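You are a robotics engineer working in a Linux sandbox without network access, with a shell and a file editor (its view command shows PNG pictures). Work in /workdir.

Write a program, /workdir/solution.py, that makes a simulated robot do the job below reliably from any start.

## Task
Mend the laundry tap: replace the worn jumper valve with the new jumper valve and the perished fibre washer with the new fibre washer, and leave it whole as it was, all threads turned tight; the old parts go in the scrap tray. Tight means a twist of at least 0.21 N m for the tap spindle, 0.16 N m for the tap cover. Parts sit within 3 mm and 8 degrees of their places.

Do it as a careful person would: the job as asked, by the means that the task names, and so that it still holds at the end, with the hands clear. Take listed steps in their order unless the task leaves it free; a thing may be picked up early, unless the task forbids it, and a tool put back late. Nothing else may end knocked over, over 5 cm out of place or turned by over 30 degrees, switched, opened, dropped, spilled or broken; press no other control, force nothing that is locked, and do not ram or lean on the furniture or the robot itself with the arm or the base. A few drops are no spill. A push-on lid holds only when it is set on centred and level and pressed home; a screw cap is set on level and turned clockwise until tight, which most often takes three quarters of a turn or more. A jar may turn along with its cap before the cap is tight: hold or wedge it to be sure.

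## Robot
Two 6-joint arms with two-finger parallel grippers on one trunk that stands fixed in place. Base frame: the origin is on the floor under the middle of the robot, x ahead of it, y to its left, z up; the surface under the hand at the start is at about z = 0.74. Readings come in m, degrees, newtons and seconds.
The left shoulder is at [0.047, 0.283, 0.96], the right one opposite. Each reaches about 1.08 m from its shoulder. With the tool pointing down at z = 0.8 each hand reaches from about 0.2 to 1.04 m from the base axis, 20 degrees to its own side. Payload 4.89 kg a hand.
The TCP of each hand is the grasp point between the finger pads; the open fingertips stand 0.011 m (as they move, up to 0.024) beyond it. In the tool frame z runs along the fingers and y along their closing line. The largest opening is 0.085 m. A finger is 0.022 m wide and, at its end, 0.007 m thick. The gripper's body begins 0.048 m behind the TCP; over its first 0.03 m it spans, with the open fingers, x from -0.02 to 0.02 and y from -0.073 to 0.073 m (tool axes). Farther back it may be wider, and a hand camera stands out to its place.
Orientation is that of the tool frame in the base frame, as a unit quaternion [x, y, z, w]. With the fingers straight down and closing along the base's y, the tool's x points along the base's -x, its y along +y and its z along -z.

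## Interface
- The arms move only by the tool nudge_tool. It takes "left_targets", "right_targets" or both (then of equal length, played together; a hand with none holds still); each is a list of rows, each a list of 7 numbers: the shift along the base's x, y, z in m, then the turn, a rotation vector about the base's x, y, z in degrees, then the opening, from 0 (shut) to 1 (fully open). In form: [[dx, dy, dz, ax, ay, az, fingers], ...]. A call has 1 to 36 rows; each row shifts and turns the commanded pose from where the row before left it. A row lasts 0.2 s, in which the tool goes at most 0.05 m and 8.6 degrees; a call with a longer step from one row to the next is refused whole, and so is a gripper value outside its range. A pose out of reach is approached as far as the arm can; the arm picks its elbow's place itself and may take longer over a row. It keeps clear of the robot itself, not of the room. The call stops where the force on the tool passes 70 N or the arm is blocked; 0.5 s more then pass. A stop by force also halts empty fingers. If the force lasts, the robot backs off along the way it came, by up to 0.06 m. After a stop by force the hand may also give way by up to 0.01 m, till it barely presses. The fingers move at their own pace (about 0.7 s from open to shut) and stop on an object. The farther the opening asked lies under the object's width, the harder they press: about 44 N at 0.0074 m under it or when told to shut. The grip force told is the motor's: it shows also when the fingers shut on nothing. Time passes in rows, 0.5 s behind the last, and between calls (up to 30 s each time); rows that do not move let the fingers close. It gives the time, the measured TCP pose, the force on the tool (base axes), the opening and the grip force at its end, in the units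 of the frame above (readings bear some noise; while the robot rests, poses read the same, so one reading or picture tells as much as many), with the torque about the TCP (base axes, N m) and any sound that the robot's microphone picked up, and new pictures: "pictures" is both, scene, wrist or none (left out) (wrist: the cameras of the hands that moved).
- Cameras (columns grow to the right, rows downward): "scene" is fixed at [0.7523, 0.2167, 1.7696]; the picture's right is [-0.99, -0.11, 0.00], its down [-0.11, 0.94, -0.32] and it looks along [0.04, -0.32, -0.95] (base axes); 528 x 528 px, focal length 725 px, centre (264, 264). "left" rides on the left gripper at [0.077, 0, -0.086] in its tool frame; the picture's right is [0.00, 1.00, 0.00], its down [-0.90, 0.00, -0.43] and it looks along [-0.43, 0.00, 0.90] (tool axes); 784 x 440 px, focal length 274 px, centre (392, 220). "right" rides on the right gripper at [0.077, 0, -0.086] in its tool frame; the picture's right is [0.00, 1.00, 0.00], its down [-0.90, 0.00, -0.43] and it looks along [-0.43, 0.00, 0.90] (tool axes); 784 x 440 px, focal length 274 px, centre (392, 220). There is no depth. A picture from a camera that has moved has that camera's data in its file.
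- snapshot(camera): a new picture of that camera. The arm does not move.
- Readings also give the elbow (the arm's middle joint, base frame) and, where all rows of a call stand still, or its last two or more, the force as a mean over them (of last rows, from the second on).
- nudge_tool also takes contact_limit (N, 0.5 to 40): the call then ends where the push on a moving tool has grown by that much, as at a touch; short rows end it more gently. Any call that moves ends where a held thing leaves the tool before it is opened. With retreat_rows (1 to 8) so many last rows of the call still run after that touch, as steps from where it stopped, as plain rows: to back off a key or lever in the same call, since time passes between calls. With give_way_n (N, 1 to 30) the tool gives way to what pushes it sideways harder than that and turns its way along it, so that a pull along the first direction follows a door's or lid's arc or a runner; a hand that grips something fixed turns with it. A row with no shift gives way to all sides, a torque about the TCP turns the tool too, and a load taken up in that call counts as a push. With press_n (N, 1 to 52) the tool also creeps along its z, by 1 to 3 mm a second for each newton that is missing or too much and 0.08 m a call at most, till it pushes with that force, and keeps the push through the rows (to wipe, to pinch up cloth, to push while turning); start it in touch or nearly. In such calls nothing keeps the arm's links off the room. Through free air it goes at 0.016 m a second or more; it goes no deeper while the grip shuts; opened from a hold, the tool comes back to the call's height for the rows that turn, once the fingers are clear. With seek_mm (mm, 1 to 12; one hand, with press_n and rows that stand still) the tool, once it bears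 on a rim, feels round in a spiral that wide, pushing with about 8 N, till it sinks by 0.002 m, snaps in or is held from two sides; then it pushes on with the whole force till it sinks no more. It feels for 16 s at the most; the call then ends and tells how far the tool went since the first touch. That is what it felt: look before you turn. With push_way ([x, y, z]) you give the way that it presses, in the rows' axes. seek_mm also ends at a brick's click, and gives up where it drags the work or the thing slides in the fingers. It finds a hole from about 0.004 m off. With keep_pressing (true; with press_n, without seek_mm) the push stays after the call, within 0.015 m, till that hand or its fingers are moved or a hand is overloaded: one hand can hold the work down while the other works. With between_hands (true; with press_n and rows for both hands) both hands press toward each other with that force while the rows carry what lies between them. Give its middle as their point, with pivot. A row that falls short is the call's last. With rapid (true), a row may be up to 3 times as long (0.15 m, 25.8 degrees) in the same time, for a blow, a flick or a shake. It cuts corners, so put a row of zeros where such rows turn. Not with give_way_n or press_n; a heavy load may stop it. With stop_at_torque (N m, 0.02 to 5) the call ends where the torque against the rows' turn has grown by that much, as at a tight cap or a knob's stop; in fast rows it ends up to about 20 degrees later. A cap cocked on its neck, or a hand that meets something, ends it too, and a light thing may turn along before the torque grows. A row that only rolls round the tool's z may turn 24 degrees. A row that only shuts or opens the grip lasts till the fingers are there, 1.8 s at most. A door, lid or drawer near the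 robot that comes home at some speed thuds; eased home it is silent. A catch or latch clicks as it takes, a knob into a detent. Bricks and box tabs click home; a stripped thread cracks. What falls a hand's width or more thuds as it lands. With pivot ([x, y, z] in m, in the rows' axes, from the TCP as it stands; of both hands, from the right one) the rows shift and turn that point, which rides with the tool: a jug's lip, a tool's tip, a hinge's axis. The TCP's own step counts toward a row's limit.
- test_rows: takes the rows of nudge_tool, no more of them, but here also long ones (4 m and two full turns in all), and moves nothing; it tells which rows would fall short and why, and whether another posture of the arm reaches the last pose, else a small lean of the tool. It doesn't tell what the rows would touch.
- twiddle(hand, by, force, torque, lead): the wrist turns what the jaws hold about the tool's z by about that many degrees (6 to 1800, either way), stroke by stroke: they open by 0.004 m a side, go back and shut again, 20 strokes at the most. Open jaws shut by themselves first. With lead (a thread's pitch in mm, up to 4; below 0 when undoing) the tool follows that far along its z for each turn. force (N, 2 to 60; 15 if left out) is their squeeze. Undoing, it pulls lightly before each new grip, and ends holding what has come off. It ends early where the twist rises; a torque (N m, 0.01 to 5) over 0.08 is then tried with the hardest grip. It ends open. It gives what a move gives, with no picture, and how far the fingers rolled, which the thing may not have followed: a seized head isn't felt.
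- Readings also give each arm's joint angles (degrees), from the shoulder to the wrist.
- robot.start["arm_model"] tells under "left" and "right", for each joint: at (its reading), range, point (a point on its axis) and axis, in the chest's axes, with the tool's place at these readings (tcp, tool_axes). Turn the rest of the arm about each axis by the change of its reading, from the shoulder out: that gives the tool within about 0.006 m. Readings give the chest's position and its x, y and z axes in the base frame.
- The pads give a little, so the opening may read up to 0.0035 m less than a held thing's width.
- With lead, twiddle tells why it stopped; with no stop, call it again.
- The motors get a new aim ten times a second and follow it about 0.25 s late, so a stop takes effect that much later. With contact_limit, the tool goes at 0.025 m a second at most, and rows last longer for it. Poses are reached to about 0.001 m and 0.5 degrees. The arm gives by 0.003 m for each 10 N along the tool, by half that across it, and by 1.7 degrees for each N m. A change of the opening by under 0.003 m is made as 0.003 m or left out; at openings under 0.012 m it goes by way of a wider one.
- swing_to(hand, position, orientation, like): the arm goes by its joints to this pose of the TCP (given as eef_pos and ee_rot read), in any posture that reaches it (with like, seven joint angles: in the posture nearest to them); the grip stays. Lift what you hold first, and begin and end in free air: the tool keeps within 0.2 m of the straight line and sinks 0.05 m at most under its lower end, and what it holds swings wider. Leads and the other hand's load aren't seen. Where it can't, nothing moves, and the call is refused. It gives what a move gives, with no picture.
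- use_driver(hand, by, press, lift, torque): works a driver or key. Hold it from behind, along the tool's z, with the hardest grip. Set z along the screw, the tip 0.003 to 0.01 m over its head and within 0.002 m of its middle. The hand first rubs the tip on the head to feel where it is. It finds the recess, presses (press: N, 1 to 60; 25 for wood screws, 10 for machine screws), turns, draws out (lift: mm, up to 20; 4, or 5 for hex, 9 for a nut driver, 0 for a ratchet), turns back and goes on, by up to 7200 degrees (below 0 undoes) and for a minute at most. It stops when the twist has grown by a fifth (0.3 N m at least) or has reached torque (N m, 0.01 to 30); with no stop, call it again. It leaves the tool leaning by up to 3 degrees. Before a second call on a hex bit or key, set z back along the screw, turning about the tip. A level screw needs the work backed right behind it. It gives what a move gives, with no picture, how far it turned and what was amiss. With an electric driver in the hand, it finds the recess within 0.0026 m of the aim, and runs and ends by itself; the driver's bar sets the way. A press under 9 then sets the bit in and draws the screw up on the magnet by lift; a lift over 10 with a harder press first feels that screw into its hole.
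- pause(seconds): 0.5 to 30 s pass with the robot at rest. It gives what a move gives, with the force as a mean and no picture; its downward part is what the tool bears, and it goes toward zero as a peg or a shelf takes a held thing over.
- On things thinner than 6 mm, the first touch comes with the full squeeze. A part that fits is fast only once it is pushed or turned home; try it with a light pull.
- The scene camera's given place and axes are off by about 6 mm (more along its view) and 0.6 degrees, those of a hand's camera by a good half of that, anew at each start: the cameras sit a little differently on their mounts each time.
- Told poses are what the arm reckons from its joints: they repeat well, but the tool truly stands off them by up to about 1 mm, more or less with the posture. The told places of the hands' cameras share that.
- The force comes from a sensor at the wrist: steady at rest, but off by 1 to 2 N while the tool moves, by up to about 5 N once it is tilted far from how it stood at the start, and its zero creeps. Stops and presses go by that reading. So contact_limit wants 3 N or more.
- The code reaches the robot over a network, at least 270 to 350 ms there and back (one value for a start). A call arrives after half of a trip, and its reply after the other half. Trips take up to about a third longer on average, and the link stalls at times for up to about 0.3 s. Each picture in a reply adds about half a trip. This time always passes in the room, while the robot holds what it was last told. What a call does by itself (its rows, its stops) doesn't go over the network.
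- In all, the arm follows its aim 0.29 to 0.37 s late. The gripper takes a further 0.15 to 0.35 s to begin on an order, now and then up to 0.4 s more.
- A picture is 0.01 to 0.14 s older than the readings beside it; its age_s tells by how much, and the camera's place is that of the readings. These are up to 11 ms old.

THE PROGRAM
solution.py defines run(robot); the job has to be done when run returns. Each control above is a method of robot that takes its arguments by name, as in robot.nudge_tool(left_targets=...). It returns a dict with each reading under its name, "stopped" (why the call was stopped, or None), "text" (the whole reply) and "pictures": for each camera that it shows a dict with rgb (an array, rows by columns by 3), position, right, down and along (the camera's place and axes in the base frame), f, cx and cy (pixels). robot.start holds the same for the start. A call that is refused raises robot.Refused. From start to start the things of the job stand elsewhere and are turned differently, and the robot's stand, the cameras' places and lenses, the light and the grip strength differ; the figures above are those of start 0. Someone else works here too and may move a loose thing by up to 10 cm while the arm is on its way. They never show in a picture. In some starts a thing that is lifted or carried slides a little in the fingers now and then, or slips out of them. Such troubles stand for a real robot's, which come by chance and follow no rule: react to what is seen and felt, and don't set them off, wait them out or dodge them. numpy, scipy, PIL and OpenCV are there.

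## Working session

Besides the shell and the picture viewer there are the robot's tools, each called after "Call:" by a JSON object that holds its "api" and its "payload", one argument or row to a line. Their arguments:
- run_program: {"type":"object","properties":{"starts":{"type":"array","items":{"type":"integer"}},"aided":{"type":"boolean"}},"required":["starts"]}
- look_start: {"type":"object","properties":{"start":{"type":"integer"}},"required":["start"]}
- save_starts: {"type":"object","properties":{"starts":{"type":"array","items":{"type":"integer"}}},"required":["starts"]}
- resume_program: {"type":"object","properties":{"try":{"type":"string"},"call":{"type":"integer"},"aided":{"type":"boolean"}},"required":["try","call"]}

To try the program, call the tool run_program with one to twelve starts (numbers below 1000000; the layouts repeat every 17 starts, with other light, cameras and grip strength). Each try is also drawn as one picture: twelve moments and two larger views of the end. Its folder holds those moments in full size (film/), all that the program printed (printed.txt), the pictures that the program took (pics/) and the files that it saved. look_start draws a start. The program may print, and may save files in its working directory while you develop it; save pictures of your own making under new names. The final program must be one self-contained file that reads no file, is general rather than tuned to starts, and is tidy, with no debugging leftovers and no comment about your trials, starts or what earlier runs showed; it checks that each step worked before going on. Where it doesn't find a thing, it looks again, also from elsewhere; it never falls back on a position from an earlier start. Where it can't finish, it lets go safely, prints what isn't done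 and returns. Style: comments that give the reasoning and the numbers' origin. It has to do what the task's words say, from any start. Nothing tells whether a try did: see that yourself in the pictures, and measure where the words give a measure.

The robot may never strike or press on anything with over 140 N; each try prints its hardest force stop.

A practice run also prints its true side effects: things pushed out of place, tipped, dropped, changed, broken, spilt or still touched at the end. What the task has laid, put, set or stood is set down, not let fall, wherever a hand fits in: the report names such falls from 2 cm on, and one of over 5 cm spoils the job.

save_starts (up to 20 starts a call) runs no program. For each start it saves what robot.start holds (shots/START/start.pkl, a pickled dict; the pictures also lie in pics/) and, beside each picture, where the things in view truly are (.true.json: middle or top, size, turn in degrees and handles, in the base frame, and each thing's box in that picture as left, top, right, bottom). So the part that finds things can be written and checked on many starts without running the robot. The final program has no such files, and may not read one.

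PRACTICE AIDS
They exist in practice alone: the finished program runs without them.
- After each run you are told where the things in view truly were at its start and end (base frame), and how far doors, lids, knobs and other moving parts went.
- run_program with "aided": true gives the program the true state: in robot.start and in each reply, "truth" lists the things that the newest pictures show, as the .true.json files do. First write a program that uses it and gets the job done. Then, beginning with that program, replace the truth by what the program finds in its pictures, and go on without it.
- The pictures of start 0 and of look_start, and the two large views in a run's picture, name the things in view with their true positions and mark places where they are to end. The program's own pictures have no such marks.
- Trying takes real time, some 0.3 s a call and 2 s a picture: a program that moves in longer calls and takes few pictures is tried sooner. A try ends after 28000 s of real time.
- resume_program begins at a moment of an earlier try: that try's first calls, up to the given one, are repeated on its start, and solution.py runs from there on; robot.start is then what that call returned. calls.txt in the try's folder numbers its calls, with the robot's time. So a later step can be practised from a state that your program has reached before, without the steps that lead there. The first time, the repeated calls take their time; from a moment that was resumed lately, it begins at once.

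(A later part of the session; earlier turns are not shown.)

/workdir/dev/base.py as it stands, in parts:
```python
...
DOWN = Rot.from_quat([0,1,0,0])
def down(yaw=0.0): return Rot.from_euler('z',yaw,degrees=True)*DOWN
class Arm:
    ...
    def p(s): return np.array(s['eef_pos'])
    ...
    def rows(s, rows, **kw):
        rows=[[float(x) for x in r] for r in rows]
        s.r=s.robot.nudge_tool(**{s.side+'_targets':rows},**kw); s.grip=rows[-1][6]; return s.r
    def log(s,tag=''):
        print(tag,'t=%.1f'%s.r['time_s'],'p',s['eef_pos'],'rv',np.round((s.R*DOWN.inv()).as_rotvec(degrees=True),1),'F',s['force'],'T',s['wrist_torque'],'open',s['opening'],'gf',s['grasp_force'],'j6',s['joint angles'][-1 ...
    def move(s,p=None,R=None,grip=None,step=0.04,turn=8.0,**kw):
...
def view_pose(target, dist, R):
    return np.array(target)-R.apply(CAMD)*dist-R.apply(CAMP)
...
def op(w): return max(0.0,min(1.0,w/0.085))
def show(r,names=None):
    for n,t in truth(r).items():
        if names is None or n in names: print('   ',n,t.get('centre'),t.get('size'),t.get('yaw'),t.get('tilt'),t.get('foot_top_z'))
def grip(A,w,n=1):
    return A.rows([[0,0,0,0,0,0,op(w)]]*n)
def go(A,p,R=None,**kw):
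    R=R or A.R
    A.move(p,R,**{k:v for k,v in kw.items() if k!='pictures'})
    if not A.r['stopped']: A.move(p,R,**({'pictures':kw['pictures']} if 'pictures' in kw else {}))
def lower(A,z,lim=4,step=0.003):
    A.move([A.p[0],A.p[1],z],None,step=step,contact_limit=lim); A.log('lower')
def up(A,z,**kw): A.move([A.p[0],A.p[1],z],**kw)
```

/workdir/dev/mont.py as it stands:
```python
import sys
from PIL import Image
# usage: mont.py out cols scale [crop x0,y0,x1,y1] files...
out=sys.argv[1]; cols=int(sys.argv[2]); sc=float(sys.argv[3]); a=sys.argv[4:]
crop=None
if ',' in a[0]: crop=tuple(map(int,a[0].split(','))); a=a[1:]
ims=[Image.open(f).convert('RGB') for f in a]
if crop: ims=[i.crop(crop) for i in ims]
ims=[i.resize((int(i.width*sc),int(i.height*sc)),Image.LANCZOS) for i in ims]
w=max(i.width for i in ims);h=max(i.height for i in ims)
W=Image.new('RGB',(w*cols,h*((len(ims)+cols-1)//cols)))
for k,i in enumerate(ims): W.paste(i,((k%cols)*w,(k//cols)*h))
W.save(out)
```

```bash
cd /workdir; grep -v -E '^(left|right|chest|time)' runs/006_start3/printed.txt | head -24; ls runs/006_start3/pics | grep png | tr '\n' ' '; tail -20 runs/006_start3/calls.txt | tr '\n' ';'; python3 dev/mont.py /tmp/a.png 4 1.5 262,100,522,360 $(ls runs/006_start3/pics/*right.png | tail -n 8)
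```

```text
lower t=45.8 p [0.7003, -0.0396, 0.7729] rv [0.  0.1 0. ] F [0.3, 0.1, 0.9] T [0.01, 0.04, 0.0] open 0.018 gf 38.9 j6 20.4 stop stopped in row 9 (right hand): the force on the tool changed by as much as was asked; the commanded pose now lies on the row's line, as far along as the tool got
 t=47.3 p [0.7003, -0.0396, 0.7729] rv [0.  0.1 0. ] F [-0.1, -0.4, 0.0] T [0.06, -0.01, 0.0] open 0.03 gf 0.0 j6 20.4 stop None
    tap button [0.701, -0.039, 0.755] [0.018, 0.018, 0.012] -180.0 0 [0.749, 0.761]
 t=56.1 p [0.8202, -0.1184, 0.8848] rv [-0.1  0.1  0. ] F [0.0, 0.4, 0.5] T [-0.04, 0.01, 0.0] open 0.0756 gf 0.1 j6 12.3 stop None
grip handle t=58.2 p [0.8199, -0.1185, 0.8849] rv [-0.1 -0.2  0. ] F [0.1, 0.2, 0.3] T [-0.02, 0.03, 0.01] open 0.0576 gf 38.8 j6 12.3 stop None
pull t=59.8 p [0.8202, -0.1185, 0.8866] rv [-0.1 -0.2  0. ] F [0.3, 0.0, -0.8] T [0.01, 0.05, 0.01] open 0.0576 gf 38.5 j6 12.3 stop None
pull t=60.9 p [0.82, -0.1185, 0.8885] rv [-0.1 -0.2  0. ] F [0.3, -0.1, -1.1] T [0.02, 0.04, -0.02] open 0.0576 gf 38.8 j6 12.3 stop None
pull t=62.1 p [0.8202, -0.1187, 0.8907] rv [-0.1 -0.2  0. ] F [0.3, 0.0, -0.7] T [-0.01, 0.05, -0.02] open 0.0576 gf 38.1 j6 12.3 stop None
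pull t=63.2 p [0.8201, -0.1183, 0.8928] rv [-0.1 -0.2  0. ] F [-0.1, -0.1, -1.0] T [0.01, -0.01, -0.03] open 0.0576 gf 38.9 j6 12.3 stop None
pull t=64.3 p [0.82, -0.1184, 0.8945] rv [-0.1 -0.2  0. ] F [-0.1, 0.0, -1.1] T [-0.01, -0.01, -0.03] open 0.0576 gf 39.0 j6 12.3 stop None
pull t=65.4 p [0.8203, -0.1185, 0.897] rv [-0.1 -0.2  0. ] F [0.5, -0.2, -1.1] T [0.03, 0.08, -0.01] open 0.0576 gf 38.4 j6 12.3 stop None
pull t=66.5 p [0.8203, -0.1185, 0.899] rv [-0.1 -0.2  0. ] F [0.2, 0.0, -1.2] T [-0.02, 0.05, -0.02] open 0.0576 gf 38.9 j6 12.3 stop None
pull t=67.7 p [0.8203, -0.1186, 0.9006] rv [-0.1 -0.2  0. ] F [0.3, 0.2, -0.8] T [-0.02, 0.03, -0.02] open 0.0576 gf 38.5 j6 12.3 stop None
    cross handle [0.82, -0.118, 0.931] [0.058, 0.058, 0.02] 180.0 0 [0.921, 0.941]
lower t=78.9 p [0.6995, -0.2404, 0.7689] rv [ 0.   0.  -0.1] F [0.3, -0.2, 0.5] T [0.0, 0.0, -0.01] open 0.0576 gf 38.5 j6 4.1 stop stopped in row 9 (right hand): the force on the tool changed by as much as was asked; the commanded pose now lies on the row's line, as far along as the tool got
 t=80.6 p [0.6995, -0.2404, 0.7688] rv [ 0.   0.  -0.1] F [-0.1, -0.1, 0.6] T [-0.02, -0.02, -0.01] open 0.0756 gf 0.1 j6 4.1 stop None
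    cross handle [0.699, -0.24, 0.759] [0.058, 0.058, 0.02] 180.0 0 [0.749, 0.769]
 t=96.1 p [0.8204, -0.1183, 0.8501] rv [ 0.1 -0.1  0. ] F [0.3, -0.2, 0.0] T [0.03, 0.07, 0.01] open 0.0756 gf 0.0 j6 12.2 stop None
grip cover t=98.6 p [0.8203, -0.118, 0.8495] rv [-0.1  0.3  0. ] F [0.2, 0.1, 0.2] T [-0.03, 0.01, 0.0] open 0.052 gf 38.8 j6 12.3 stop None
turn t=99.7 p [0.8203, -0.118, 0.8495] rv [-0.1  0.3  1.3] F [-0.1, 0.4, -0.1] T [-0.03, 0.0, -0.31] open 0.052 gf 38.9 j6 11.1 stop None
turn t=100.8 p [0.8203, -0.118, 0.8495] rv [-0.1  0.2  3.3] F [0.1, 0.1, 0.1] T [0.03, 0.03, -0.31] open 0.052 gf 38.4 j6 8.9 stop None
turn t=102.0 p [0.8203, -0.1179, 0.8495] rv [-0.1  0.3  5.4] F [0.4, 0.1, 0.1] T [0.01, 0.08, -0.31] open 0.052 gf 39.0 j6 6.9 stop None
turn t=103.2 p [0.8203, -0.1179, 0.8495] rv [-0.1  0.3  7.3] F [0.1, 0.0, 0.1] T [0.05, 0.01, -0.29] open 0.052 gf 38.8 j6 4.9 stop None
turn t=104.3 p [0.8203, -0.1179, 0.8495] rv [-0.1  0.3  9.3] F [0.0, 0.3, 0.1] T [0.0, 0.04, -0.29] open 0.052 gf 38.9 j6 3.0 stop None
036_right.png 036_scene.png 044_right.png 048_right.png 053_right.png 065_right.png 074_right.png 078_right.png 080_right.png 085_right.png 102_right.png 64 89.1 s nudge_tool;65 90.2 s nudge_tool;66 92.5 s nudge_tool;67 93.6 s nudge_tool;68 95.0 s nudge_tool;69 96.1 s nudge_tool;70 98.6 s nudge_tool;71 99.7 s nudge_tool;72 100.8 s nudge_tool;73 102.0 s nudge_tool;74 103.2 s nudge_tool;75 104.3 s nudge_tool;76 105.4 s nudge_tool;77 106.5 s nudge_tool;78 107.7 s nudge_tool;79 108.8 s nudge_tool;80 110.0 s nudge_tool;81 111.0 s nudge_tool;82 112.2 s nudge_tool;83 113.3 s nudge_tool;
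```

View /tmp/a.png

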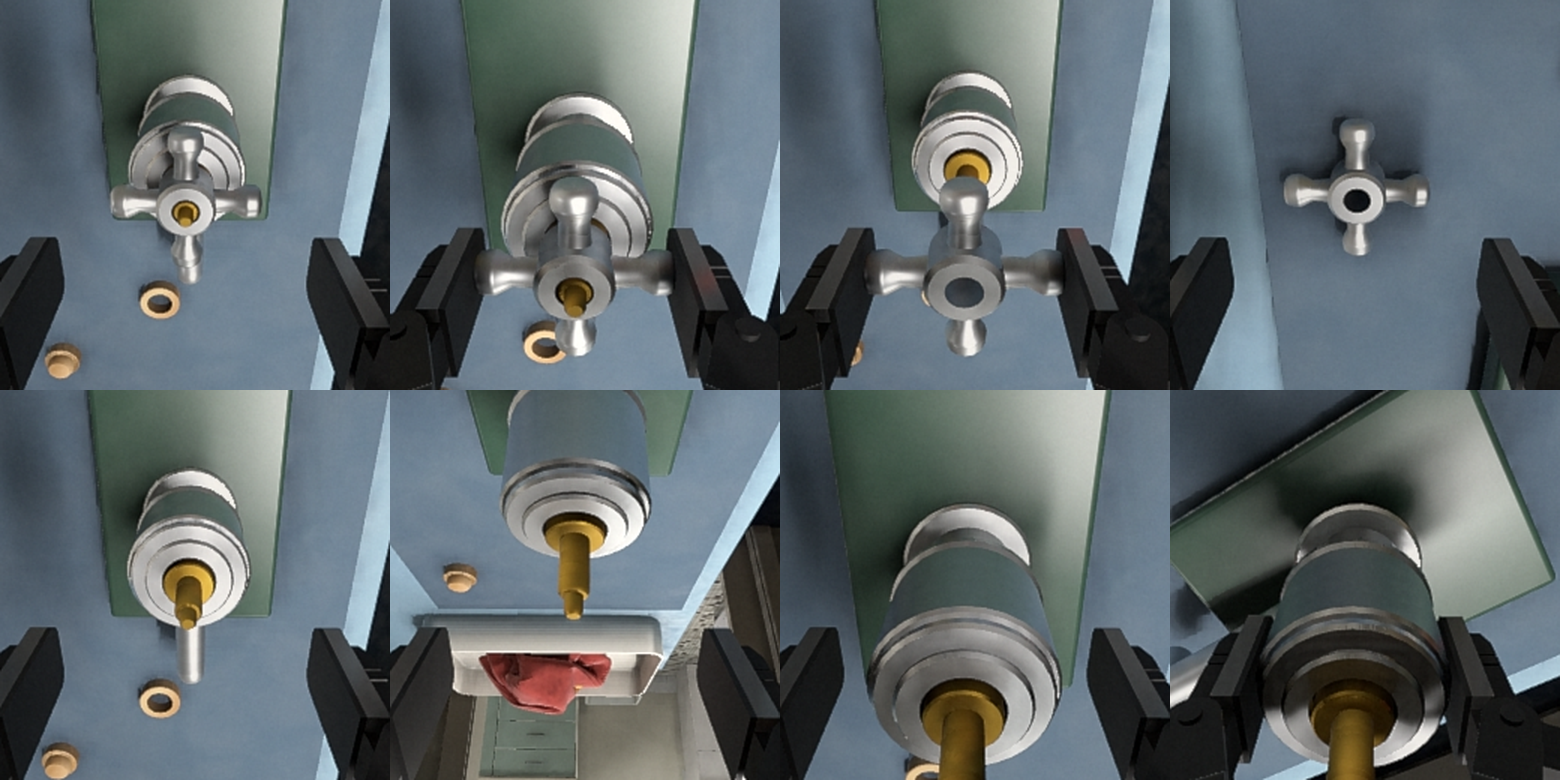

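```bash
cd /workdir; cat > dev/e4.py <<'EOF'
def run(robot):
    tap=np.array([0.82,-0.118,0.0])
    A=Arm(robot,'right'); A.grip=0
    tot=60
    grip(A,0.06); A.move(None,down(-20)); A.move(None,down(-100)); A.move(None,down(-150)); go(A,tap+[0,0,0.85],down(-150)); grip(A,0); A.log('regrip')
    for i in range(13):
        A.rows([[0,0,0,0,0,24,0]]); tot+=24; A.log('turn %d'%tot)
    print(A.r['text'][-400:])
    for i in range(4):
        A.rows([[0,0,0.001,0,0,0,0]]); A.log('pull')
    A.rows([[0,0,0,0,0,0,0]],pictures='wrist');show(A.r,['tap cover'])
EOF
cat dev/base.py dev/e4.py > solution.py
```

```text
(no output)
```

Call:
{"api": "resume_program", "payload": {
  "try": "006_start3",
  "call": 83,
  "aided": true
}}

```text
start 3: the program ran to its end; ended at 150 s after 25 calls; force stops 0; side effects: tap cover is still touched; picture: runs/007_start3/film.png
truly, at the start (base frame, m): jumper valve middle [0.65, -0.15, 0.767], turned -98.0 degrees; fibre washer middle [0.555, -0.068, 0.76], turned -180.0 degrees; cross handle middle [0.82, -0.118, 0.875], turned -180.0 degrees; tap spindle middle [0.82, -0.118, 0.858], turned -180.0 degrees; tap cover middle [0.82, -0.118, 0.838], turned 180.0 degrees; tap button middle [0.82, -0.118, 0.891], turned -180.0 degrees; tap scrap top [0.558, -0.198, 0.753], turned 180.0 degrees; tap leaflet middle [0.728, -0.429, 0.873], turned 177.0 degrees; scrap tray middle [0.558, -0.198, 0.76], turned 180.0 degrees
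truly, at the end (base frame, m): jumper valve middle [0.65, -0.15, 0.767], turned -98.0 degrees; fibre washer middle [0.555, -0.068, 0.76], turned -180.0 degrees; cross handle middle [0.7, -0.24, 0.759], turned 180.0 degrees; tap spindle middle [0.82, -0.118, 0.858], turned -180.0 degrees; tap cover middle [0.82, -0.118, 0.84], turned -168.0 degrees; tap button middle [0.701, -0.039, 0.755], turned -156.0 degrees; tap scrap top [0.558, -0.198, 0.753], turned -180.0 degrees; tap body middle [0.839, -0.118, 0.79], turned -180.0 degrees; tap board middle [0.82, -0.143, 0.753], turned -180.0 degrees; scrap tray middle [0.558, -0.198, 0.76], turned -180.0 degrees; tap leaflet middle [0.728, -0.429, 0.873], turned 177.0 degrees
8194, -0.1177, 0.8501] rv [  0.    0.4 -54.1] F [1.2, 0.0, 0.3] T [0.02, 0.31, -0.06] open 0.052 gf 37.9 j6 66.3 stop None
turn 180 t=134.3 p [0.8192, -0.1178, 0.8502] rv [ -0.1   0.2 -29.9] F [-0.2, -0.5, 2.1] T [-0.05, 0.06, -0.05] open 0.052 gf 38.7 j6 42.2 stop None
turn 204 t=135.4 p [0.8192, -0.118, 0.8503] rv [-0.2  0.3 -6.2] F [-3.6, -1.1, 3.0] T [0.0, 0.01, -0.05] open 0.052 gf 38.6 j6 18.5 stop None
turn 228 t=136.6 p [0.8192, -0.1182, 0.8504] rv [-0.2  0.3 17.6] F [-3.2, -0.9, 3.1] T [0.01, 0.07, -0.05] open 0.052 gf 38.6 j6 -5.3 stop None
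turn 252 t=137.8 p [0.8193, -0.1183, 0.8507] rv [-0.2  0.4 41.9] F [-3.1, 0.0, 3.1] T [-0.25, 0.04, -0.02] open 0.052 gf 38.1 j6 -29.6 stop None
turn 276 t=138.9 p [0.8195, -0.1184, 0.8508] rv [-0.4  0.2 65.6] F [0.4, 0.0, 2.7] T [-0.02, 0.08, -0.03] open 0.052 gf 38.1 j6 -53.2 stop None
turn 300 t=140.0 p [0.8196, -0.1185, 0.8509] rv [-0.4  0.3 89.6] F [0.8, 0.3, 2.5] T [-0.04, 0.1, -0.05] open 0.052 gf 38.6 j6 -77.3 stop None
turn 324 t=141.1 p [0.8198, -0.1185, 0.851] rv [-4.000e-01  1.000e-01  1.137e+02] F [0.9, 0.3, 2.9] T [0.01, 0.06, -0.04] open 0.052 gf 38.3 j6 -101.4 stop None
turn 348 t=142.4 p [0.8201, -0.1187, 0.8509] rv [ -0.4  -0.  137.5] F [1.1, 0.1, 2.7] T [0.03, 0.07, -0.04] open 0.052 gf 38.4 j6 -125.3 stop None
turn 372 t=143.5 p [0.8202, -0.1185, 0.851] rv [ -0.5  -0.  161.9] F [0.6, 0.4, 2.6] T [-0.02, 0.02, -0.06] open 0.052 gf 38.0 j6 -149.6 stop None
 0.003, 0.0]
right_force: [0.6, 0.4, 2.6]
right_wrist_torque: [-0.02, 0.02, -0.06]
right_opening: 0.052
right_grasp_force: 38.0
right_joint angles: [12.3, 52.1, 0.0, 57.0, 109.4, 90.1, -149.6]
right_elbow: [0.386, -0.3418, 1.2211]
right joints allow a turn about the tool's z of: [320.0, -20.0]
chest position: [0.0, 0.0, 0.9599]
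chest axes: [[1.0, 0.0, 0.0001], [0.0, 1.0, 0.0], [-0.0001, 0.0, 1.0]]
pull t=144.7 p [0.8202, -0.1185, 0.851] rv [ -0.5  -0.  161.9] F [0.7, 0.2, 0.6] T [0.0, 0.02, -0.04] open 0.052 gf 38.2 j6 -149.6 stop None
pull t=145.8 p [0.8202, -0.1185, 0.851] rv [ -0.5  -0.  161.9] F [1.0, 0.0, -2.2] T [0.03, 0.03, -0.02] open 0.052 gf 38.6 j6 -149.6 stop None
pull t=146.9 p [0.8202, -0.1185, 0.851] rv [ -0.5  -0.  161.9] F [0.1, -0.2, -3.3] T [0.04, 0.03, -0.02] open 0.052 gf 38.8 j6 -149.6 stop None
pull t=148.1 p [0.8202, -0.1185, 0.851] rv [ -0.5  -0.  161.9] F [-0.3, -0.1, -5.6] T [0.04, -0.02, -0.03] open 0.052 gf 37.9 j6 -149.6 stop None
    tap cover [0.82, -0.118, 0.84] [0.052, 0.052, 0.046] -168.0 0 [0.817, 0.863]
```

```bash
cd /workdir; head -15 runs/007_start3/printed.txt; tail -1 runs/007_start3/calls.txt
```

```text
regrip t=128.4 p [0.82, -0.1178, 0.8499] rv [   0.5    0.3 -149.9] F [0.2, 0.1, -0.1] T [0.01, 0.05, 0.01] open 0.052 gf 38.1 j6 162.1 stop None
turn 84 t=129.6 p [0.8199, -0.1177, 0.85] rv [   0.4    0.3 -126.1] F [-0.3, 0.5, 0.2] T [-0.02, 0.02, -0.03] open 0.052 gf 38.4 j6 138.3 stop None
turn 108 t=130.7 p [0.8198, -0.1176, 0.8501] rv [   0.3    0.4 -102.3] F [-0.1, 0.0, 0.1] T [0.02, 0.11, -0.06] open 0.052 gf 38.3 j6 114.4 stop None
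turn 132 t=131.8 p [0.8196, -0.1177, 0.85] rv [  0.1   0.5 -78.4] F [-0.8, -0.1, 0.0] T [0.04, 0.03, -0.05] open 0.052 gf 38.4 j6 90.5 stop None
turn 156 t=133.2 p [0.8194, -0.1177, 0.8501] rv [  0.    0.4 -54.1] F [1.2, 0.0, 0.3] T [0.02, 0.31, -0.06] open 0.052 gf 37.9 j6 66.3 stop None
turn 180 t=134.3 p [0.8192, -0.1178, 0.8502] rv [ -0.1   0.2 -29.9] F [-0.2, -0.5, 2.1] T [-0.05, 0.06, -0.05] open 0.052 gf 38.7 j6 42.2 stop None
turn 204 t=135.4 p [0.8192, -0.118, 0.8503] rv [-0.2  0.3 -6.2] F [-3.6, -1.1, 3.0] T [0.0, 0.01, -0.05] open 0.052 gf 38.6 j6 18.5 stop None
turn 228 t=136.6 p [0.8192, -0.1182, 0.8504] rv [-0.2  0.3 17.6] F [-3.2, -0.9, 3.1] T [0.01, 0.07, -0.05] open 0.052 gf 38.6 j6 -5.3 stop None
turn 252 t=137.8 p [0.8193, -0.1183, 0.8507] rv [-0.2  0.4 41.9] F [-3.1, 0.0, 3.1] T [-0.25, 0.04, -0.02] open 0.052 gf 38.1 j6 -29.6 stop None
turn 276 t=138.9 p [0.8195, -0.1184, 0.8508] rv [-0.4  0.2 65.6] F [0.4, 0.0, 2.7] T [-0.02, 0.08, -0.03] open 0.052 gf 38.1 j6 -53.2 stop None
turn 300 t=140.0 p [0.8196, -0.1185, 0.8509] rv [-0.4  0.3 89.6] F [0.8, 0.3, 2.5] T [-0.04, 0.1, -0.05] open 0.052 gf 38.6 j6 -77.3 stop None
turn 324 t=141.1 p [0.8198, -0.1185, 0.851] rv [-4.000e-01  1.000e-01  1.137e+02] F [0.9, 0.3, 2.9] T [0.01, 0.06, -0.04] open 0.052 gf 38.3 j6 -101.4 stop None
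turn 348 t=142.4 p [0.8201, -0.1187, 0.8509] rv [ -0.4  -0.  137.5] F [1.1, 0.1, 2.7] T [0.03, 0.07, -0.04] open 0.052 gf 38.4 j6 -125.3 stop None
turn 372 t=143.5 p [0.8202, -0.1185, 0.851] rv [ -0.5  -0.  161.9] F [0.6, 0.4, 2.6] T [-0.02, 0.02, -0.06] open 0.052 gf 38.0 j6 -149.6 stop None
 0.003, 0.0]
108 149.2 s nudge_tool
```

```bash
cd /workdir; cat > dev/e5.py <<'EOF'
def run(robot):
    tap=np.array([0.82,-0.118,0.0])
    A=Arm(robot,'right'); A.grip=0
    tot=372
    grip(A,0.06); A.rows([[0,0,0,0,0,-24,A.grip]]*13); go(A,tap+[0,0,0.851],down(-150)); grip(A,0); A.log('regrip')
    A.rows([[0,0,0.001,0,0,0,0]])
    z0=A.p[2]
    for i in range(26):
        A.rows([[0,0,0.002*12/360,0,0,12,0]]); tot+=12; A.log('turn %d'%tot)
    for i in range(2):
        A.rows([[0,0,0.001,0,0,0,0]]); A.log('pull')
    A.rows([[0,0,0,0,0,0,0]],pictures='wrist');show(A.r,['tap cover'])
EOF
cat dev/base.py dev/e5.py > solution.py
sed -i "s/print(tag,'t=%.1f'%s.r\['time_s'\],'p'/print(tag,'p'/; s/np.round((s.R\*DOWN.inv()).as_rotvec(degrees=True),1)/np.round((s.R*DOWN.inv()).as_rotvec(degrees=True),1).tolist()/; s/'stop',s.r\['stopped'\]/(s.r['stopped'] or '')[:70]/" dev/base.py; cat dev/base.py dev/e5.py > solution.py
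```

```text
(no output)
```

Call:
{"api": "resume_program", "payload": {
  "try": "007_start3",
  "call": 108,
  "aided": true
}}

```text
start 3: the program ran to its end; ended at 195 s after 35 calls; force stops 0; side effects: tap cover is still touched; picture: runs/008_start3/film.png
truly, at the start (base frame, m): jumper valve middle [0.65, -0.15, 0.767], turned -98.0 degrees; fibre washer middle [0.555, -0.068, 0.76], turned -180.0 degrees; cross handle middle [0.82, -0.118, 0.875], turned -180.0 degrees; tap spindle middle [0.82, -0.118, 0.858], turned -180.0 degrees; tap cover middle [0.82, -0.118, 0.838], turned 180.0 degrees; tap button middle [0.82, -0.118, 0.891], turned -180.0 degrees; tap scrap top [0.558, -0.198, 0.753], turned 180.0 degrees; tap leaflet middle [0.728, -0.429, 0.873], turned 177.0 degrees; scrap tray middle [0.558, -0.198, 0.76], turned 180.0 degrees
truly, at the end (base frame, m): jumper valve middle [0.65, -0.15, 0.767], turned -98.0 degrees; fibre washer middle [0.555, -0.068, 0.76], turned -180.0 degrees; cross handle middle [0.7, -0.24, 0.759], turned 180.0 degrees; tap spindle middle [0.82, -0.118, 0.858], turned -180.0 degrees; tap cover middle [0.82, -0.118, 0.841], turned 146.0 degrees; tap button middle [0.701, -0.039, 0.755], turned -156.0 degrees; tap scrap top [0.558, -0.198, 0.753], turned -180.0 degrees; tap body middle [0.839, -0.118, 0.79], turned -180.0 degrees; tap board middle [0.82, -0.143, 0.753], turned -180.0 degrees; scrap tray middle [0.558, -0.198, 0.76], turned -180.0 degrees; tap leaflet middle [0.728, -0.429, 0.873], turned 177.0 degrees
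0.05] open 0.0504 gf 37.3 j6 42.3 
turn 504 p [0.8193, -0.118, 0.8521] rv [-0.2, -0.1, -17.7] F [-5.1, -0.3, -2.7] T [0.03, -0.07, -0.05] open 0.0504 gf 37.3 j6 30.0 
turn 516 p [0.8193, -0.1181, 0.8522] rv [-0.3, -0.1, -6.0] F [-4.6, -0.3, -3.0] T [0.07, -0.01, -0.04] open 0.0504 gf 36.9 j6 18.3 
turn 528 p [0.8193, -0.1183, 0.8522] rv [-0.3, 0.0, 6.0] F [-5.1, -2.8, -3.0] T [0.07, 0.01, -0.04] open 0.0504 gf 37.5 j6 6.3 
turn 540 p [0.8193, -0.1184, 0.8523] rv [-0.2, 0.0, 17.8] F [-4.2, -2.7, -4.6] T [0.07, 0.03, -0.05] open 0.0504 gf 37.6 j6 -5.6 
turn 552 p [0.8193, -0.1186, 0.8523] rv [-0.2, -0.1, 30.1] F [-4.0, -1.9, -4.6] T [-0.17, 0.0, -0.07] open 0.0504 gf 36.8 j6 -17.8 
turn 564 p [0.8194, -0.1187, 0.8524] rv [-0.2, -0.1, 42.1] F [-4.3, -1.9, -4.6] T [-0.21, -0.05, -0.04] open 0.0504 gf 36.8 j6 -29.8 
turn 576 p [0.8196, -0.1188, 0.8524] rv [-0.2, -0.1, 54.1] F [-4.1, -1.8, -4.1] T [-0.22, -0.04, -0.04] open 0.0504 gf 36.9 j6 -41.9 
turn 588 p [0.8197, -0.1189, 0.8525] rv [-0.2, -0.1, 66.0] F [-4.4, -1.8, -4.2] T [-0.23, -0.08, -0.03] open 0.0504 gf 37.1 j6 -53.8 
turn 600 p [0.8198, -0.1187, 0.8524] rv [-0.1, -0.2, 78.0] F [-4.0, -2.1, -4.8] T [-0.13, -0.07, -0.03] open 0.0504 gf 37.1 j6 -65.8 
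turn 612 p [0.82, -0.1187, 0.8525] rv [-0.1, -0.3, 90.2] F [-4.5, -2.3, -4.3] T [0.06, -0.09, -0.05] open 0.0504 gf 37.0 j6 -78.1 
turn 624 p [0.8201, -0.1187, 0.8525] rv [-0.0, -0.3, 102.2] F [-0.6, -3.2, -5.5] T [0.14, 0.0, -0.05] open 0.0504 gf 37.3 j6 -90.0 
turn 636 p [0.8203, -0.1186, 0.8526] rv [-0.0, -0.3, 114.1] F [-0.8, -2.7, -5.7] T [0.04, -0.01, -0.05] open 0.0504 gf 37.4 j6 -101.9 
turn 648 p [0.8204, -0.1189, 0.8527] rv [-0.0, -0.3, 126.1] F [-1.3, -2.7, -5.3] T [0.07, -0.05, -0.04] open 0.0504 gf 37.3 j6 -113.9 
turn 660 p [0.8206, -0.1188, 0.8528] rv [-0.0, -0.3, 137.9] F [-1.0, -2.8, -5.6] T [0.06, 0.02, -0.04] open 0.0504 gf 36.9 j6 -125.8 
turn 672 p [0.8207, -0.1187, 0.8528] rv [0.2, -0.3, 150.1] F [-1.5, -2.7, -5.5] T [0.03, -0.04, -0.05] open 0.0504 gf 37.1 j6 -137.9 
turn 684 p [0.8208, -0.1185, 0.8529] rv [0.2, -0.3, 162.3] F [-1.5, -2.7, -5.8] T [0.06, -0.03, -0.05] open 0.0504 gf 37.2 j6 -150.1 
pull p [0.8208, -0.1185, 0.8529] rv [0.2, -0.2, 162.3] F [-1.0, -3.1, -7.2] T [0.1, -0.02, -0.05] open 0.0504 gf 37.4 j6 -150.1 
pull p [0.8208, -0.1185, 0.8529] rv [0.2, -0.2, 162.3] F [-0.9, -2.8, -9.6] T [0.06, -0.08, -0.04] open 0.0504 gf 36.3 j6 -150.1 
    tap cover [0.82, -0.118, 0.841] [0.052, 0.052, 0.046] 146.0 0 [0.818, 0.864]
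```

```bash
cd /workdir; head -12 runs/008_start3/printed.txt; tail -1 runs/008_start3/calls.txt
```

```text
regrip p [0.8209, -0.1175, 0.8513] rv [-0.3, 0.0, -150.1] F [0.2, -0.5, 0.0] T [0.09, 0.03, 0.02] open 0.0508 gf 38.8 j6 162.4 
turn 384 p [0.8208, -0.1173, 0.8514] rv [-0.3, 0.1, -138.2] F [-0.9, 0.0, -3.5] T [0.07, 0.0, -0.04] open 0.0508 gf 38.3 j6 150.3 
turn 396 p [0.8206, -0.1171, 0.8514] rv [-0.3, 0.1, -125.9] F [-1.2, -0.1, -3.8] T [0.1, 0.0, -0.05] open 0.0508 gf 38.2 j6 138.2 
turn 408 p [0.8204, -0.117, 0.8515] rv [-0.4, 0.1, -113.8] F [-0.4, 2.8, -3.6] T [0.04, 0.05, -0.05] open 0.0508 gf 38.3 j6 126.2 
turn 420 p [0.8201, -0.1171, 0.8514] rv [-0.4, 0.1, -102.0] F [0.7, 3.5, -3.7] T [-0.02, 0.32, -0.03] open 0.0508 gf 38.2 j6 114.4 
turn 432 p [0.8199, -0.117, 0.8515] rv [-0.5, 0.1, -89.8] F [-2.7, 2.9, -3.4] T [-0.04, 0.27, -0.04] open 0.0508 gf 38.6 j6 102.2 
turn 444 p [0.8197, -0.117, 0.8515] rv [-0.5, 0.1, -78.0] F [-3.1, 2.8, -3.5] T [-0.02, 0.26, -0.03] open 0.0508 gf 38.2 j6 90.4 
turn 456 p [0.8194, -0.1168, 0.8515] rv [-0.5, 0.1, -65.8] F [-2.9, 2.2, -3.2] T [0.08, 0.29, -0.06] open 0.0508 gf 37.7 j6 78.2 
turn 468 p [0.8192, -0.1169, 0.8515] rv [-0.5, -0.1, -53.7] F [-4.0, 0.0, -2.5] T [0.01, 0.22, -0.06] open 0.0508 gf 38.2 j6 66.3 
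turn 480 p [0.8191, -0.1171, 0.8516] rv [-0.5, 0.1, -41.8] F [-4.5, -0.8, -2.8] T [0.1, 0.07, -0.03] open 0.0508 gf 37.9 j6 54.3 
turn 492 p [0.8194, -0.1178, 0.8521] rv [-0.2, 0.0, -29.9] F [-4.6, -0.2, -2.5] T [0.02, 0.07, -0.05] open 0.0504 gf 37.3 j6 42.3 
turn 504 p [0.8193, -0.118, 0.8521] rv [-0.2, -0.1, -17.7] F [-5.1, -0.3, -2.7] T [0.03, -0.07, -0.05] open 0.0504 gf 37.3 j6 30.0 
143 194.3 s nudge_tool
```

```bash
cd /workdir; cat > dev/e6.py <<'EOF'
def run(robot):
    tap=np.array([0.82,-0.118,0.0])
    A=Arm(robot,'right'); A.grip=0
    tot=684
    grip(A,0.06); A.rows([[0,0,0,0,0,-24,A.grip]]*13); go(A,tap+[0,0,0.850],down(-150)); grip(A,0); A.log('regrip')
    A.rows([[0,0,0.0015,0,0,0,0]])
    z0=A.p[2]
    for i in range(26):
        A.rows([[0,0,0.002*12/360,0,0,12,0]]); tot+=12; A.log('turn %d'%tot)
    for i in range(2):
        A.rows([[0,0,0.001,0,0,0,0]]); A.log('pull')
    A.rows([[0,0,0,0,0,0,0]],pictures='wrist');show(A.r,['tap cover'])
EOF
cat dev/base.py dev/e6.py > solution.py
```

```text
(no output)
```

Call:
{"api": "resume_program", "payload": {
  "try": "008_start3",
  "call": 143,
  "aided": true
}}

```text
start 3: the program ran to its end; ended at 240 s after 35 calls; force stops 0; side effects: tap cover is still touched; picture: runs/009_start3/film.png
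truly, at the start (base frame, m): jumper valve middle [0.65, -0.15, 0.767], turned -98.0 degrees; fibre washer middle [0.555, -0.068, 0.76], turned -180.0 degrees; cross handle middle [0.82, -0.118, 0.875], turned -180.0 degrees; tap spindle middle [0.82, -0.118, 0.858], turned -180.0 degrees; tap cover middle [0.82, -0.118, 0.838], turned 180.0 degrees; tap button middle [0.82, -0.118, 0.891], turned -180.0 degrees; tap scrap top [0.558, -0.198, 0.753], turned 180.0 degrees; tap leaflet middle [0.728, -0.429, 0.873], turned 177.0 degrees; scrap tray middle [0.558, -0.198, 0.76], turned 180.0 degrees
truly, at the end (base frame, m): jumper valve middle [0.65, -0.15, 0.767], turned -98.0 degrees; fibre washer middle [0.555, -0.068, 0.76], turned -180.0 degrees; cross handle middle [0.7, -0.24, 0.759], turned 180.0 degrees; tap spindle middle [0.821, -0.118, 0.858], turned -180.0 degrees; tap cover middle [0.821, -0.118, 0.842], turned 97.0 degrees; tap button middle [0.701, -0.039, 0.755], turned -156.0 degrees; tap scrap top [0.558, -0.198, 0.753], turned -180.0 degrees; tap body middle [0.839, -0.118, 0.79], turned -180.0 degrees; tap board middle [0.82, -0.143, 0.753], turned -180.0 degrees; scrap tray middle [0.558, -0.198, 0.76], turned -180.0 degrees; tap leaflet middle [0.728, -0.429, 0.873], turned 177.0 degrees
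.2, -30.3] F [0.1, 0.3, -5.9] T [0.01, 0.09, -0.04] open 0.0516 gf 38.5 j6 42.4 
turn 816 p [0.8206, -0.1181, 0.8504] rv [0.1, 0.3, -18.4] F [-0.7, 0.2, -6.2] T [0.0, -0.01, -0.04] open 0.0516 gf 38.5 j6 30.5 
turn 828 p [0.8206, -0.1181, 0.8505] rv [0.1, 0.3, -6.2] F [-0.9, 0.0, -6.0] T [0.02, -0.06, -0.06] open 0.0516 gf 38.7 j6 18.4 
turn 840 p [0.8206, -0.118, 0.8505] rv [0.1, 0.3, 5.8] F [-0.8, 0.0, -5.8] T [0.03, -0.02, -0.04] open 0.0516 gf 38.1 j6 6.4 
turn 852 p [0.8206, -0.1179, 0.8506] rv [0.1, 0.3, 17.8] F [-0.5, 0.0, -6.0] T [0.04, 0.02, -0.06] open 0.0516 gf 38.6 j6 -5.6 
turn 864 p [0.8206, -0.1179, 0.8506] rv [0.0, 0.5, 29.8] F [-0.7, 0.0, -6.1] T [0.04, -0.01, -0.04] open 0.0516 gf 38.2 j6 -17.5 
turn 876 p [0.8206, -0.1178, 0.8507] rv [0.0, 0.5, 41.8] F [-0.8, 0.1, -5.9] T [0.0, -0.01, -0.05] open 0.0516 gf 38.9 j6 -29.5 
turn 888 p [0.8205, -0.1178, 0.8507] rv [-0.1, 0.4, 53.7] F [-0.8, -0.1, -6.1] T [0.06, -0.01, -0.05] open 0.0516 gf 38.7 j6 -41.4 
turn 900 p [0.8204, -0.1177, 0.8507] rv [-0.1, 0.4, 65.7] F [-1.1, 0.0, -6.0] T [0.03, -0.03, -0.05] open 0.0516 gf 38.5 j6 -53.4 
turn 912 p [0.8203, -0.1177, 0.8507] rv [-0.1, 0.4, 77.5] F [-1.0, 0.4, -8.4] T [0.01, -0.06, -0.04] open 0.0516 gf 38.3 j6 -65.2 
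turn 924 p [0.8203, -0.1177, 0.8508] rv [-0.1, 0.5, 89.7] F [-1.1, -0.1, -9.3] T [0.04, -0.01, -0.04] open 0.0516 gf 38.9 j6 -77.3 
turn 936 p [0.8202, -0.1177, 0.8508] rv [-0.3, 0.4, 101.8] F [-0.8, -0.1, -8.9] T [0.06, 0.0, -0.04] open 0.0516 gf 39.1 j6 -89.4 
turn 948 p [0.8201, -0.1177, 0.8509] rv [-0.3, 0.4, 113.7] F [-0.9, 0.0, -9.3] T [0.04, 0.05, -0.04] open 0.0516 gf 38.2 j6 -101.3 
turn 960 p [0.8201, -0.1178, 0.8509] rv [-0.0, 0.3, 125.9] F [-0.9, -0.1, -8.9] T [0.02, 0.02, -0.03] open 0.0516 gf 38.4 j6 -113.6 
turn 972 p [0.8201, -0.1178, 0.851] rv [-0.0, 0.3, 137.5] F [-1.1, 0.0, -8.9] T [0.02, 0.03, -0.04] open 0.0516 gf 38.6 j6 -125.2 
turn 984 p [0.82, -0.1178, 0.851] rv [-0.0, 0.3, 149.6] F [-1.1, 0.2, -9.3] T [0.01, -0.01, -0.04] open 0.0516 gf 38.5 j6 -137.3 
turn 996 p [0.82, -0.1179, 0.8511] rv [-0.2, 0.3, 161.6] F [-1.1, -0.1, -9.0] T [0.02, -0.02, -0.03] open 0.0516 gf 38.2 j6 -149.3 
pull p [0.82, -0.1179, 0.8511] rv [-0.2, 0.3, 161.6] F [-0.6, 0.2, -11.4] T [0.01, -0.01, 0.0] open 0.0516 gf 39.0 j6 -149.3 
pull p [0.82, -0.1179, 0.8511] rv [-0.2, 0.3, 161.6] F [-0.9, 0.2, -14.4] T [0.03, -0.03, 0.0] open 0.0516 gf 38.1 j6 -149.3 
    tap cover [0.821, -0.118, 0.842] [0.052, 0.052, 0.046] 97.0 0 [0.819, 0.865]
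```

```bash
cd /workdir; head -11 runs/009_start3/printed.txt; tail -1 runs/009_start3/calls.txt
```

```text
regrip p [0.8198, -0.1182, 0.8501] rv [0.5, -0.2, -150.2] F [0.4, -0.1, 0.3] T [0.02, 0.07, -0.01] open 0.0516 gf 38.2 j6 162.5 
turn 696 p [0.8199, -0.1183, 0.8501] rv [0.3, -0.1, -138.4] F [0.1, 0.0, -5.6] T [0.03, 0.02, -0.02] open 0.0516 gf 38.7 j6 150.7 
turn 708 p [0.8199, -0.1183, 0.8502] rv [0.3, -0.1, -126.3] F [-0.2, -0.1, -5.7] T [0.01, 0.01, -0.04] open 0.0516 gf 38.4 j6 138.5 
turn 720 p [0.82, -0.1184, 0.8502] rv [0.3, 0.0, -114.1] F [-0.2, -0.1, -5.6] T [0.02, 0.04, -0.03] open 0.0516 gf 38.6 j6 126.3 
turn 732 p [0.82, -0.1184, 0.8503] rv [0.3, 0.0, -102.3] F [-0.3, -0.8, -5.6] T [0.07, 0.01, -0.03] open 0.0516 gf 38.7 j6 114.5 
turn 744 p [0.8201, -0.1184, 0.8503] rv [0.3, 0.1, -90.4] F [-0.3, -0.5, -5.8] T [0.0, 0.01, -0.04] open 0.0516 gf 38.5 j6 102.5 
turn 756 p [0.8203, -0.1183, 0.8502] rv [0.2, 0.1, -78.2] F [-0.1, -0.4, -5.7] T [0.02, 0.07, -0.04] open 0.0516 gf 38.5 j6 90.4 
turn 768 p [0.8203, -0.1183, 0.8502] rv [0.2, 0.1, -66.3] F [-0.6, -0.6, -5.7] T [0.05, 0.0, -0.05] open 0.0516 gf 38.1 j6 78.5 
turn 780 p [0.8204, -0.1183, 0.8503] rv [0.2, 0.1, -54.3] F [-0.6, -1.0, -6.0] T [0.08, 0.0, -0.04] open 0.0516 gf 38.6 j6 66.5 
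turn 792 p [0.8205, -0.1182, 0.8503] rv [0.1, 0.1, -41.9] F [-0.6, -0.4, -6.1] T [0.07, -0.01, -0.04] open 0.0516 gf 38.4 j6 54.2 
turn 804 p [0.8205, -0.1182, 0.8504] rv [0.2, 0.2, -30.3] F [0.1, 0.3, -5.9] T [0.01, 0.09, -0.04] open 0.0516 gf 38.5 j6 42.4 
178 239.7 s nudge_tool
```

```bash
cd /workdir; cat > dev/e7.py <<'EOF'
def run(robot):
    tap=np.array([0.82,-0.118,0.0])
    A=Arm(robot,'right'); A.grip=0
    tot=996
    for k in range(3):
        grip(A,0.06); A.rows([[0,0,0,0,0,-24,A.grip]]*13); go(A,tap+[0,0,0.850],down(-150)); grip(A,0); A.log('regrip')
        A.rows([[0,0,0.0015,0,0,0,0]])
        z0=A.p[2]
        for i in range(26):
            A.rows([[0,0,0.0015*12/360,0,0,12,0]]); tot+=12
            if A['force'][2]>-2.5: break
        A.log('turn %d'%tot)
        if A['force'][2]>-2.5: break
    for i in range(4):
        A.rows([[0,0,0.001,0,0,0,0]]); A.log('pull')
    A.rows([[0,0,0,0,0,0,0]],pictures='wrist');show(A.r,['tap cover','tap body'])
    if A['force'][2]>-3:
        up(A,0.95); A.log(); A.rows([[0,0,0,0,0,-A.R.__mul__(DOWN.inv()).as_rotvec(degrees=True)[2]/10,0]]*10,pictures='wrist'); show(A.r)
        go(A,[0.80,-0.235,0.95],down(0)); go(A,[0.80,-0.235,0.81],down(0)); lower(A,0.76); grip(A,0.075); up(A,0.86,pictures='wrist'); up(A,0.95)
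        go(A,tap+[0,0,0.92],down(0),grip=op(0.075),pictures='wrist'); show(A.r)
        for t in (25,50):
            R=down(0)*Rot.from_euler('y',-t,degrees=True)
            go(A,view_pose(tap+[0,0,0.85],0.145,R),R,pictures='wrist')
        go(A,tap+[0,0,0.93],down(0))
EOF
cat dev/base.py dev/e7.py > solution.py
```

```text
(no output)
```

Call:
{"api": "resume_program", "payload": {
  "try": "009_start3",
  "call": 178,
  "aided": true
}}

```text
start 3: the program ran to its end; ended at 300 s after 44 calls; force stops 0; side effects: tap cover is still touched; picture: runs/010_start3/film.png
truly, at the start (base frame, m): jumper valve middle [0.65, -0.15, 0.767], turned -98.0 degrees; fibre washer middle [0.555, -0.068, 0.76], turned -180.0 degrees; cross handle middle [0.82, -0.118, 0.875], turned -180.0 degrees; tap spindle middle [0.82, -0.118, 0.858], turned -180.0 degrees; tap cover middle [0.82, -0.118, 0.838], turned 180.0 degrees; tap button middle [0.82, -0.118, 0.891], turned -180.0 degrees; tap scrap top [0.558, -0.198, 0.753], turned 180.0 degrees; tap leaflet middle [0.728, -0.429, 0.873], turned 177.0 degrees; scrap tray middle [0.558, -0.198, 0.76], turned 180.0 degrees
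truly, at the end (base frame, m): jumper valve middle [0.65, -0.15, 0.767], turned -98.0 degrees; fibre washer middle [0.555, -0.068, 0.76], turned -180.0 degrees; cross handle middle [0.7, -0.24, 0.759], turned 180.0 degrees; tap spindle middle [0.821, -0.118, 0.858], turned -180.0 degrees; tap cover middle [0.821, -0.118, 0.844], turned 61.0 degrees; tap button middle [0.701, -0.039, 0.755], turned -156.0 degrees; tap scrap top [0.558, -0.198, 0.753], turned -180.0 degrees; tap body middle [0.84, -0.118, 0.79], turned -180.0 degrees; tap board middle [0.82, -0.143, 0.753], turned -180.0 degrees; scrap tray middle [0.558, -0.198, 0.76], turned -180.0 degrees; tap leaflet middle [0.728, -0.429, 0.873], turned 177.0 degrees
regrip p [0.8206, -0.1178, 0.8498] rv [0.0, -0.2, -150.2] F [-0.3, -0.2, 0.1] T [0.04, -0.01, 0.01] open 0.0516 gf 38.1 j6 162.5 
turn 1308 p [0.8209, -0.1181, 0.851] rv [-0.2, -0.0, 161.9] F [-0.9, 0.6, -9.0] T [0.0, -0.01, -0.05] open 0.0516 gf 38.2 j6 -149.7 
regrip p [0.821, -0.1176, 0.8507] rv [0.0, -0.3, -150.0] F [3.0, 0.2, 2.1] T [-0.05, 0.0, 0.02] open 0.0512 gf 38.5 j6 162.3 
turn 1320 p [0.8208, -0.1176, 0.8508] rv [0.1, -0.1, -137.9] F [1.1, 0.4, -1.3] T [0.01, -0.01, -0.05] open 0.0512 gf 37.9 j6 150.2 
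pull p [0.8208, -0.1176, 0.8508] rv [0.3, -0.3, -137.8] F [0.1, 0.3, -4.8] T [-0.01, -0.06, -0.02] open 0.0512 gf 38.1 j6 150.1 
pull p [0.8208, -0.1176, 0.8508] rv [0.3, -0.3, -137.8] F [-0.2, 0.3, -8.0] T [-0.02, -0.06, -0.01] open 0.0512 gf 38.1 j6 150.1 
pull p [0.8208, -0.1176, 0.8508] rv [0.3, -0.3, -137.8] F [-0.7, 0.4, -11.2] T [-0.04, -0.08, -0.01] open 0.0512 gf 38.0 j6 150.1 
pull p [0.8208, -0.1176, 0.8508] rv [0.1, -0.3, -137.7] F [-0.7, 0.1, -14.0] T [0.01, -0.02, 0.0] open 0.0512 gf 38.2 j6 150.1 
    tap cover [0.821, -0.118, 0.844] [0.052, 0.052, 0.046] 61.0 0 [0.821, 0.867]
    tap body [0.84, -0.118, 0.79] [0.188, 0.11, 0.083] -180.0 0 [0.749, 0.832]
```

```bash
cd /workdir; head -11 runs/010_start3/printed.txt; tail -1 runs/010_start3/calls.txt;  python3 dev/mont.py /tmp/a.png 3 2 262,80,522,340 $(ls runs/010_start3/pics/*right.png | tail -n 6)
```

```text
regrip p [0.8206, -0.1178, 0.8498] rv [0.0, -0.2, -150.2] F [-0.3, -0.2, 0.1] T [0.04, -0.01, 0.01] open 0.0516 gf 38.1 j6 162.5 
turn 1308 p [0.8209, -0.1181, 0.851] rv [-0.2, -0.0, 161.9] F [-0.9, 0.6, -9.0] T [0.0, -0.01, -0.05] open 0.0516 gf 38.2 j6 -149.7 
regrip p [0.821, -0.1176, 0.8507] rv [0.0, -0.3, -150.0] F [3.0, 0.2, 2.1] T [-0.05, 0.0, 0.02] open 0.0512 gf 38.5 j6 162.3 
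turn 1320 p [0.8208, -0.1176, 0.8508] rv [0.1, -0.1, -137.9] F [1.1, 0.4, -1.3] T [0.01, -0.01, -0.05] open 0.0512 gf 37.9 j6 150.2 
pull p [0.8208, -0.1176, 0.8508] rv [0.3, -0.3, -137.8] F [0.1, 0.3, -4.8] T [-0.01, -0.06, -0.02] open 0.0512 gf 38.1 j6 150.1 
pull p [0.8208, -0.1176, 0.8508] rv [0.3, -0.3, -137.8] F [-0.2, 0.3, -8.0] T [-0.02, -0.06, -0.01] open 0.0512 gf 38.1 j6 150.1 
pull p [0.8208, -0.1176, 0.8508] rv [0.3, -0.3, -137.8] F [-0.7, 0.4, -11.2] T [-0.04, -0.08, -0.01] open 0.0512 gf 38.0 j6 150.1 
pull p [0.8208, -0.1176, 0.8508] rv [0.1, -0.3, -137.7] F [-0.7, 0.1, -14.0] T [0.01, -0.02, 0.0] open 0.0512 gf 38.2 j6 150.1 
    tap cover [0.821, -0.118, 0.844] [0.052, 0.052, 0.046] 61.0 0 [0.821, 0.867]
    tap body [0.84, -0.118, 0.79] [0.188, 0.11, 0.083] -180.0 0 [0.749, 0.832]
222 299.3 s nudge_tool
```

View /tmp/a.png

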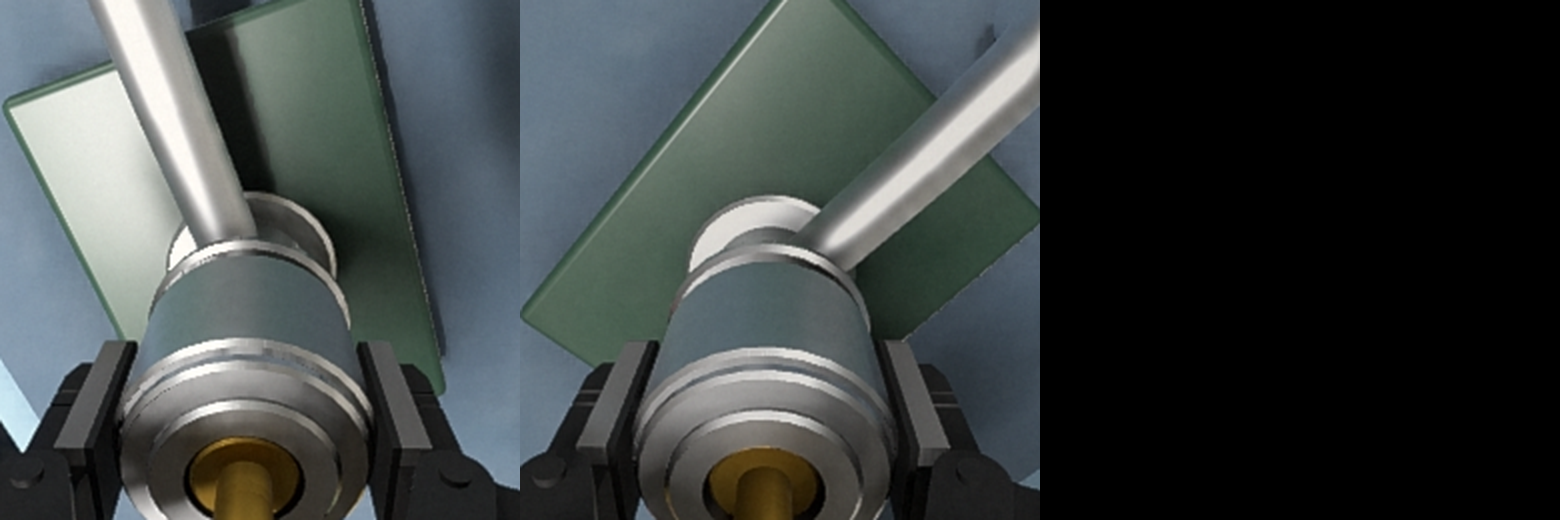

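```bash
cd /workdir; cat > dev/e7.py <<'EOF'
def brief(r):
    print('  |',' / '.join(l for l in r['text'].split('\n') if not l.startswith(('left','chest','right_j','right_el','right_ee','right_f','right_w','right_o','right_g'))))
def run(robot):
    tap=np.array([0.8207,-0.118,0.0])
    A=Arm(robot,'right'); A.grip=0
    grip(A,0.06); A.rows([[0,0,0,0,0,23,A.grip]]*6); go(A,tap+[0,0,0.850],down(0)); A.log()
    for k in range(4):
        A.r=robot.twiddle(hand='right',by=-360,force=30,lead=-1.5); A.log('tw'); brief(A.r)
        if A['grasp_force']>5: break
    A.grip=0
    A.rows([[0,0,0,0,0,0,0]],pictures='wrist');show(A.r,['tap cover','tap body'])
    for i in range(4):
        A.rows([[0,0,0.001,0,0,0,0]]); A.log('pull')
    if A['force'][2]>-3:
        up(A,0.95); A.log(); go(A,tap+[0,0,0.95],down(0),pictures='wrist'); show(A.r,['tap cover','tap spindle'])
        go(A,[0.80,-0.235,0.95],down(0)); go(A,[0.80,-0.235,0.81],down(0)); lower(A,0.76); grip(A,0.075); up(A,0.86,pictures='wrist'); up(A,0.95)
        go(A,tap+[0,0,0.92],down(0),grip=op(0.075),pictures='wrist'); show(A.r)
        for t in (25,50):
            R=down(0)*Rot.from_euler('y',-t,degrees=True)
            go(A,view_pose(tap+[0,0,0.85],0.145,R),R,pictures='wrist')
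        go(A,tap+[0,0,0.93],down(0))
EOF
cat dev/base.py dev/e7.py > solution.py; sed -n '1,2p' dev/e7.py >> dev/base.py
```

```text
(no output)
```

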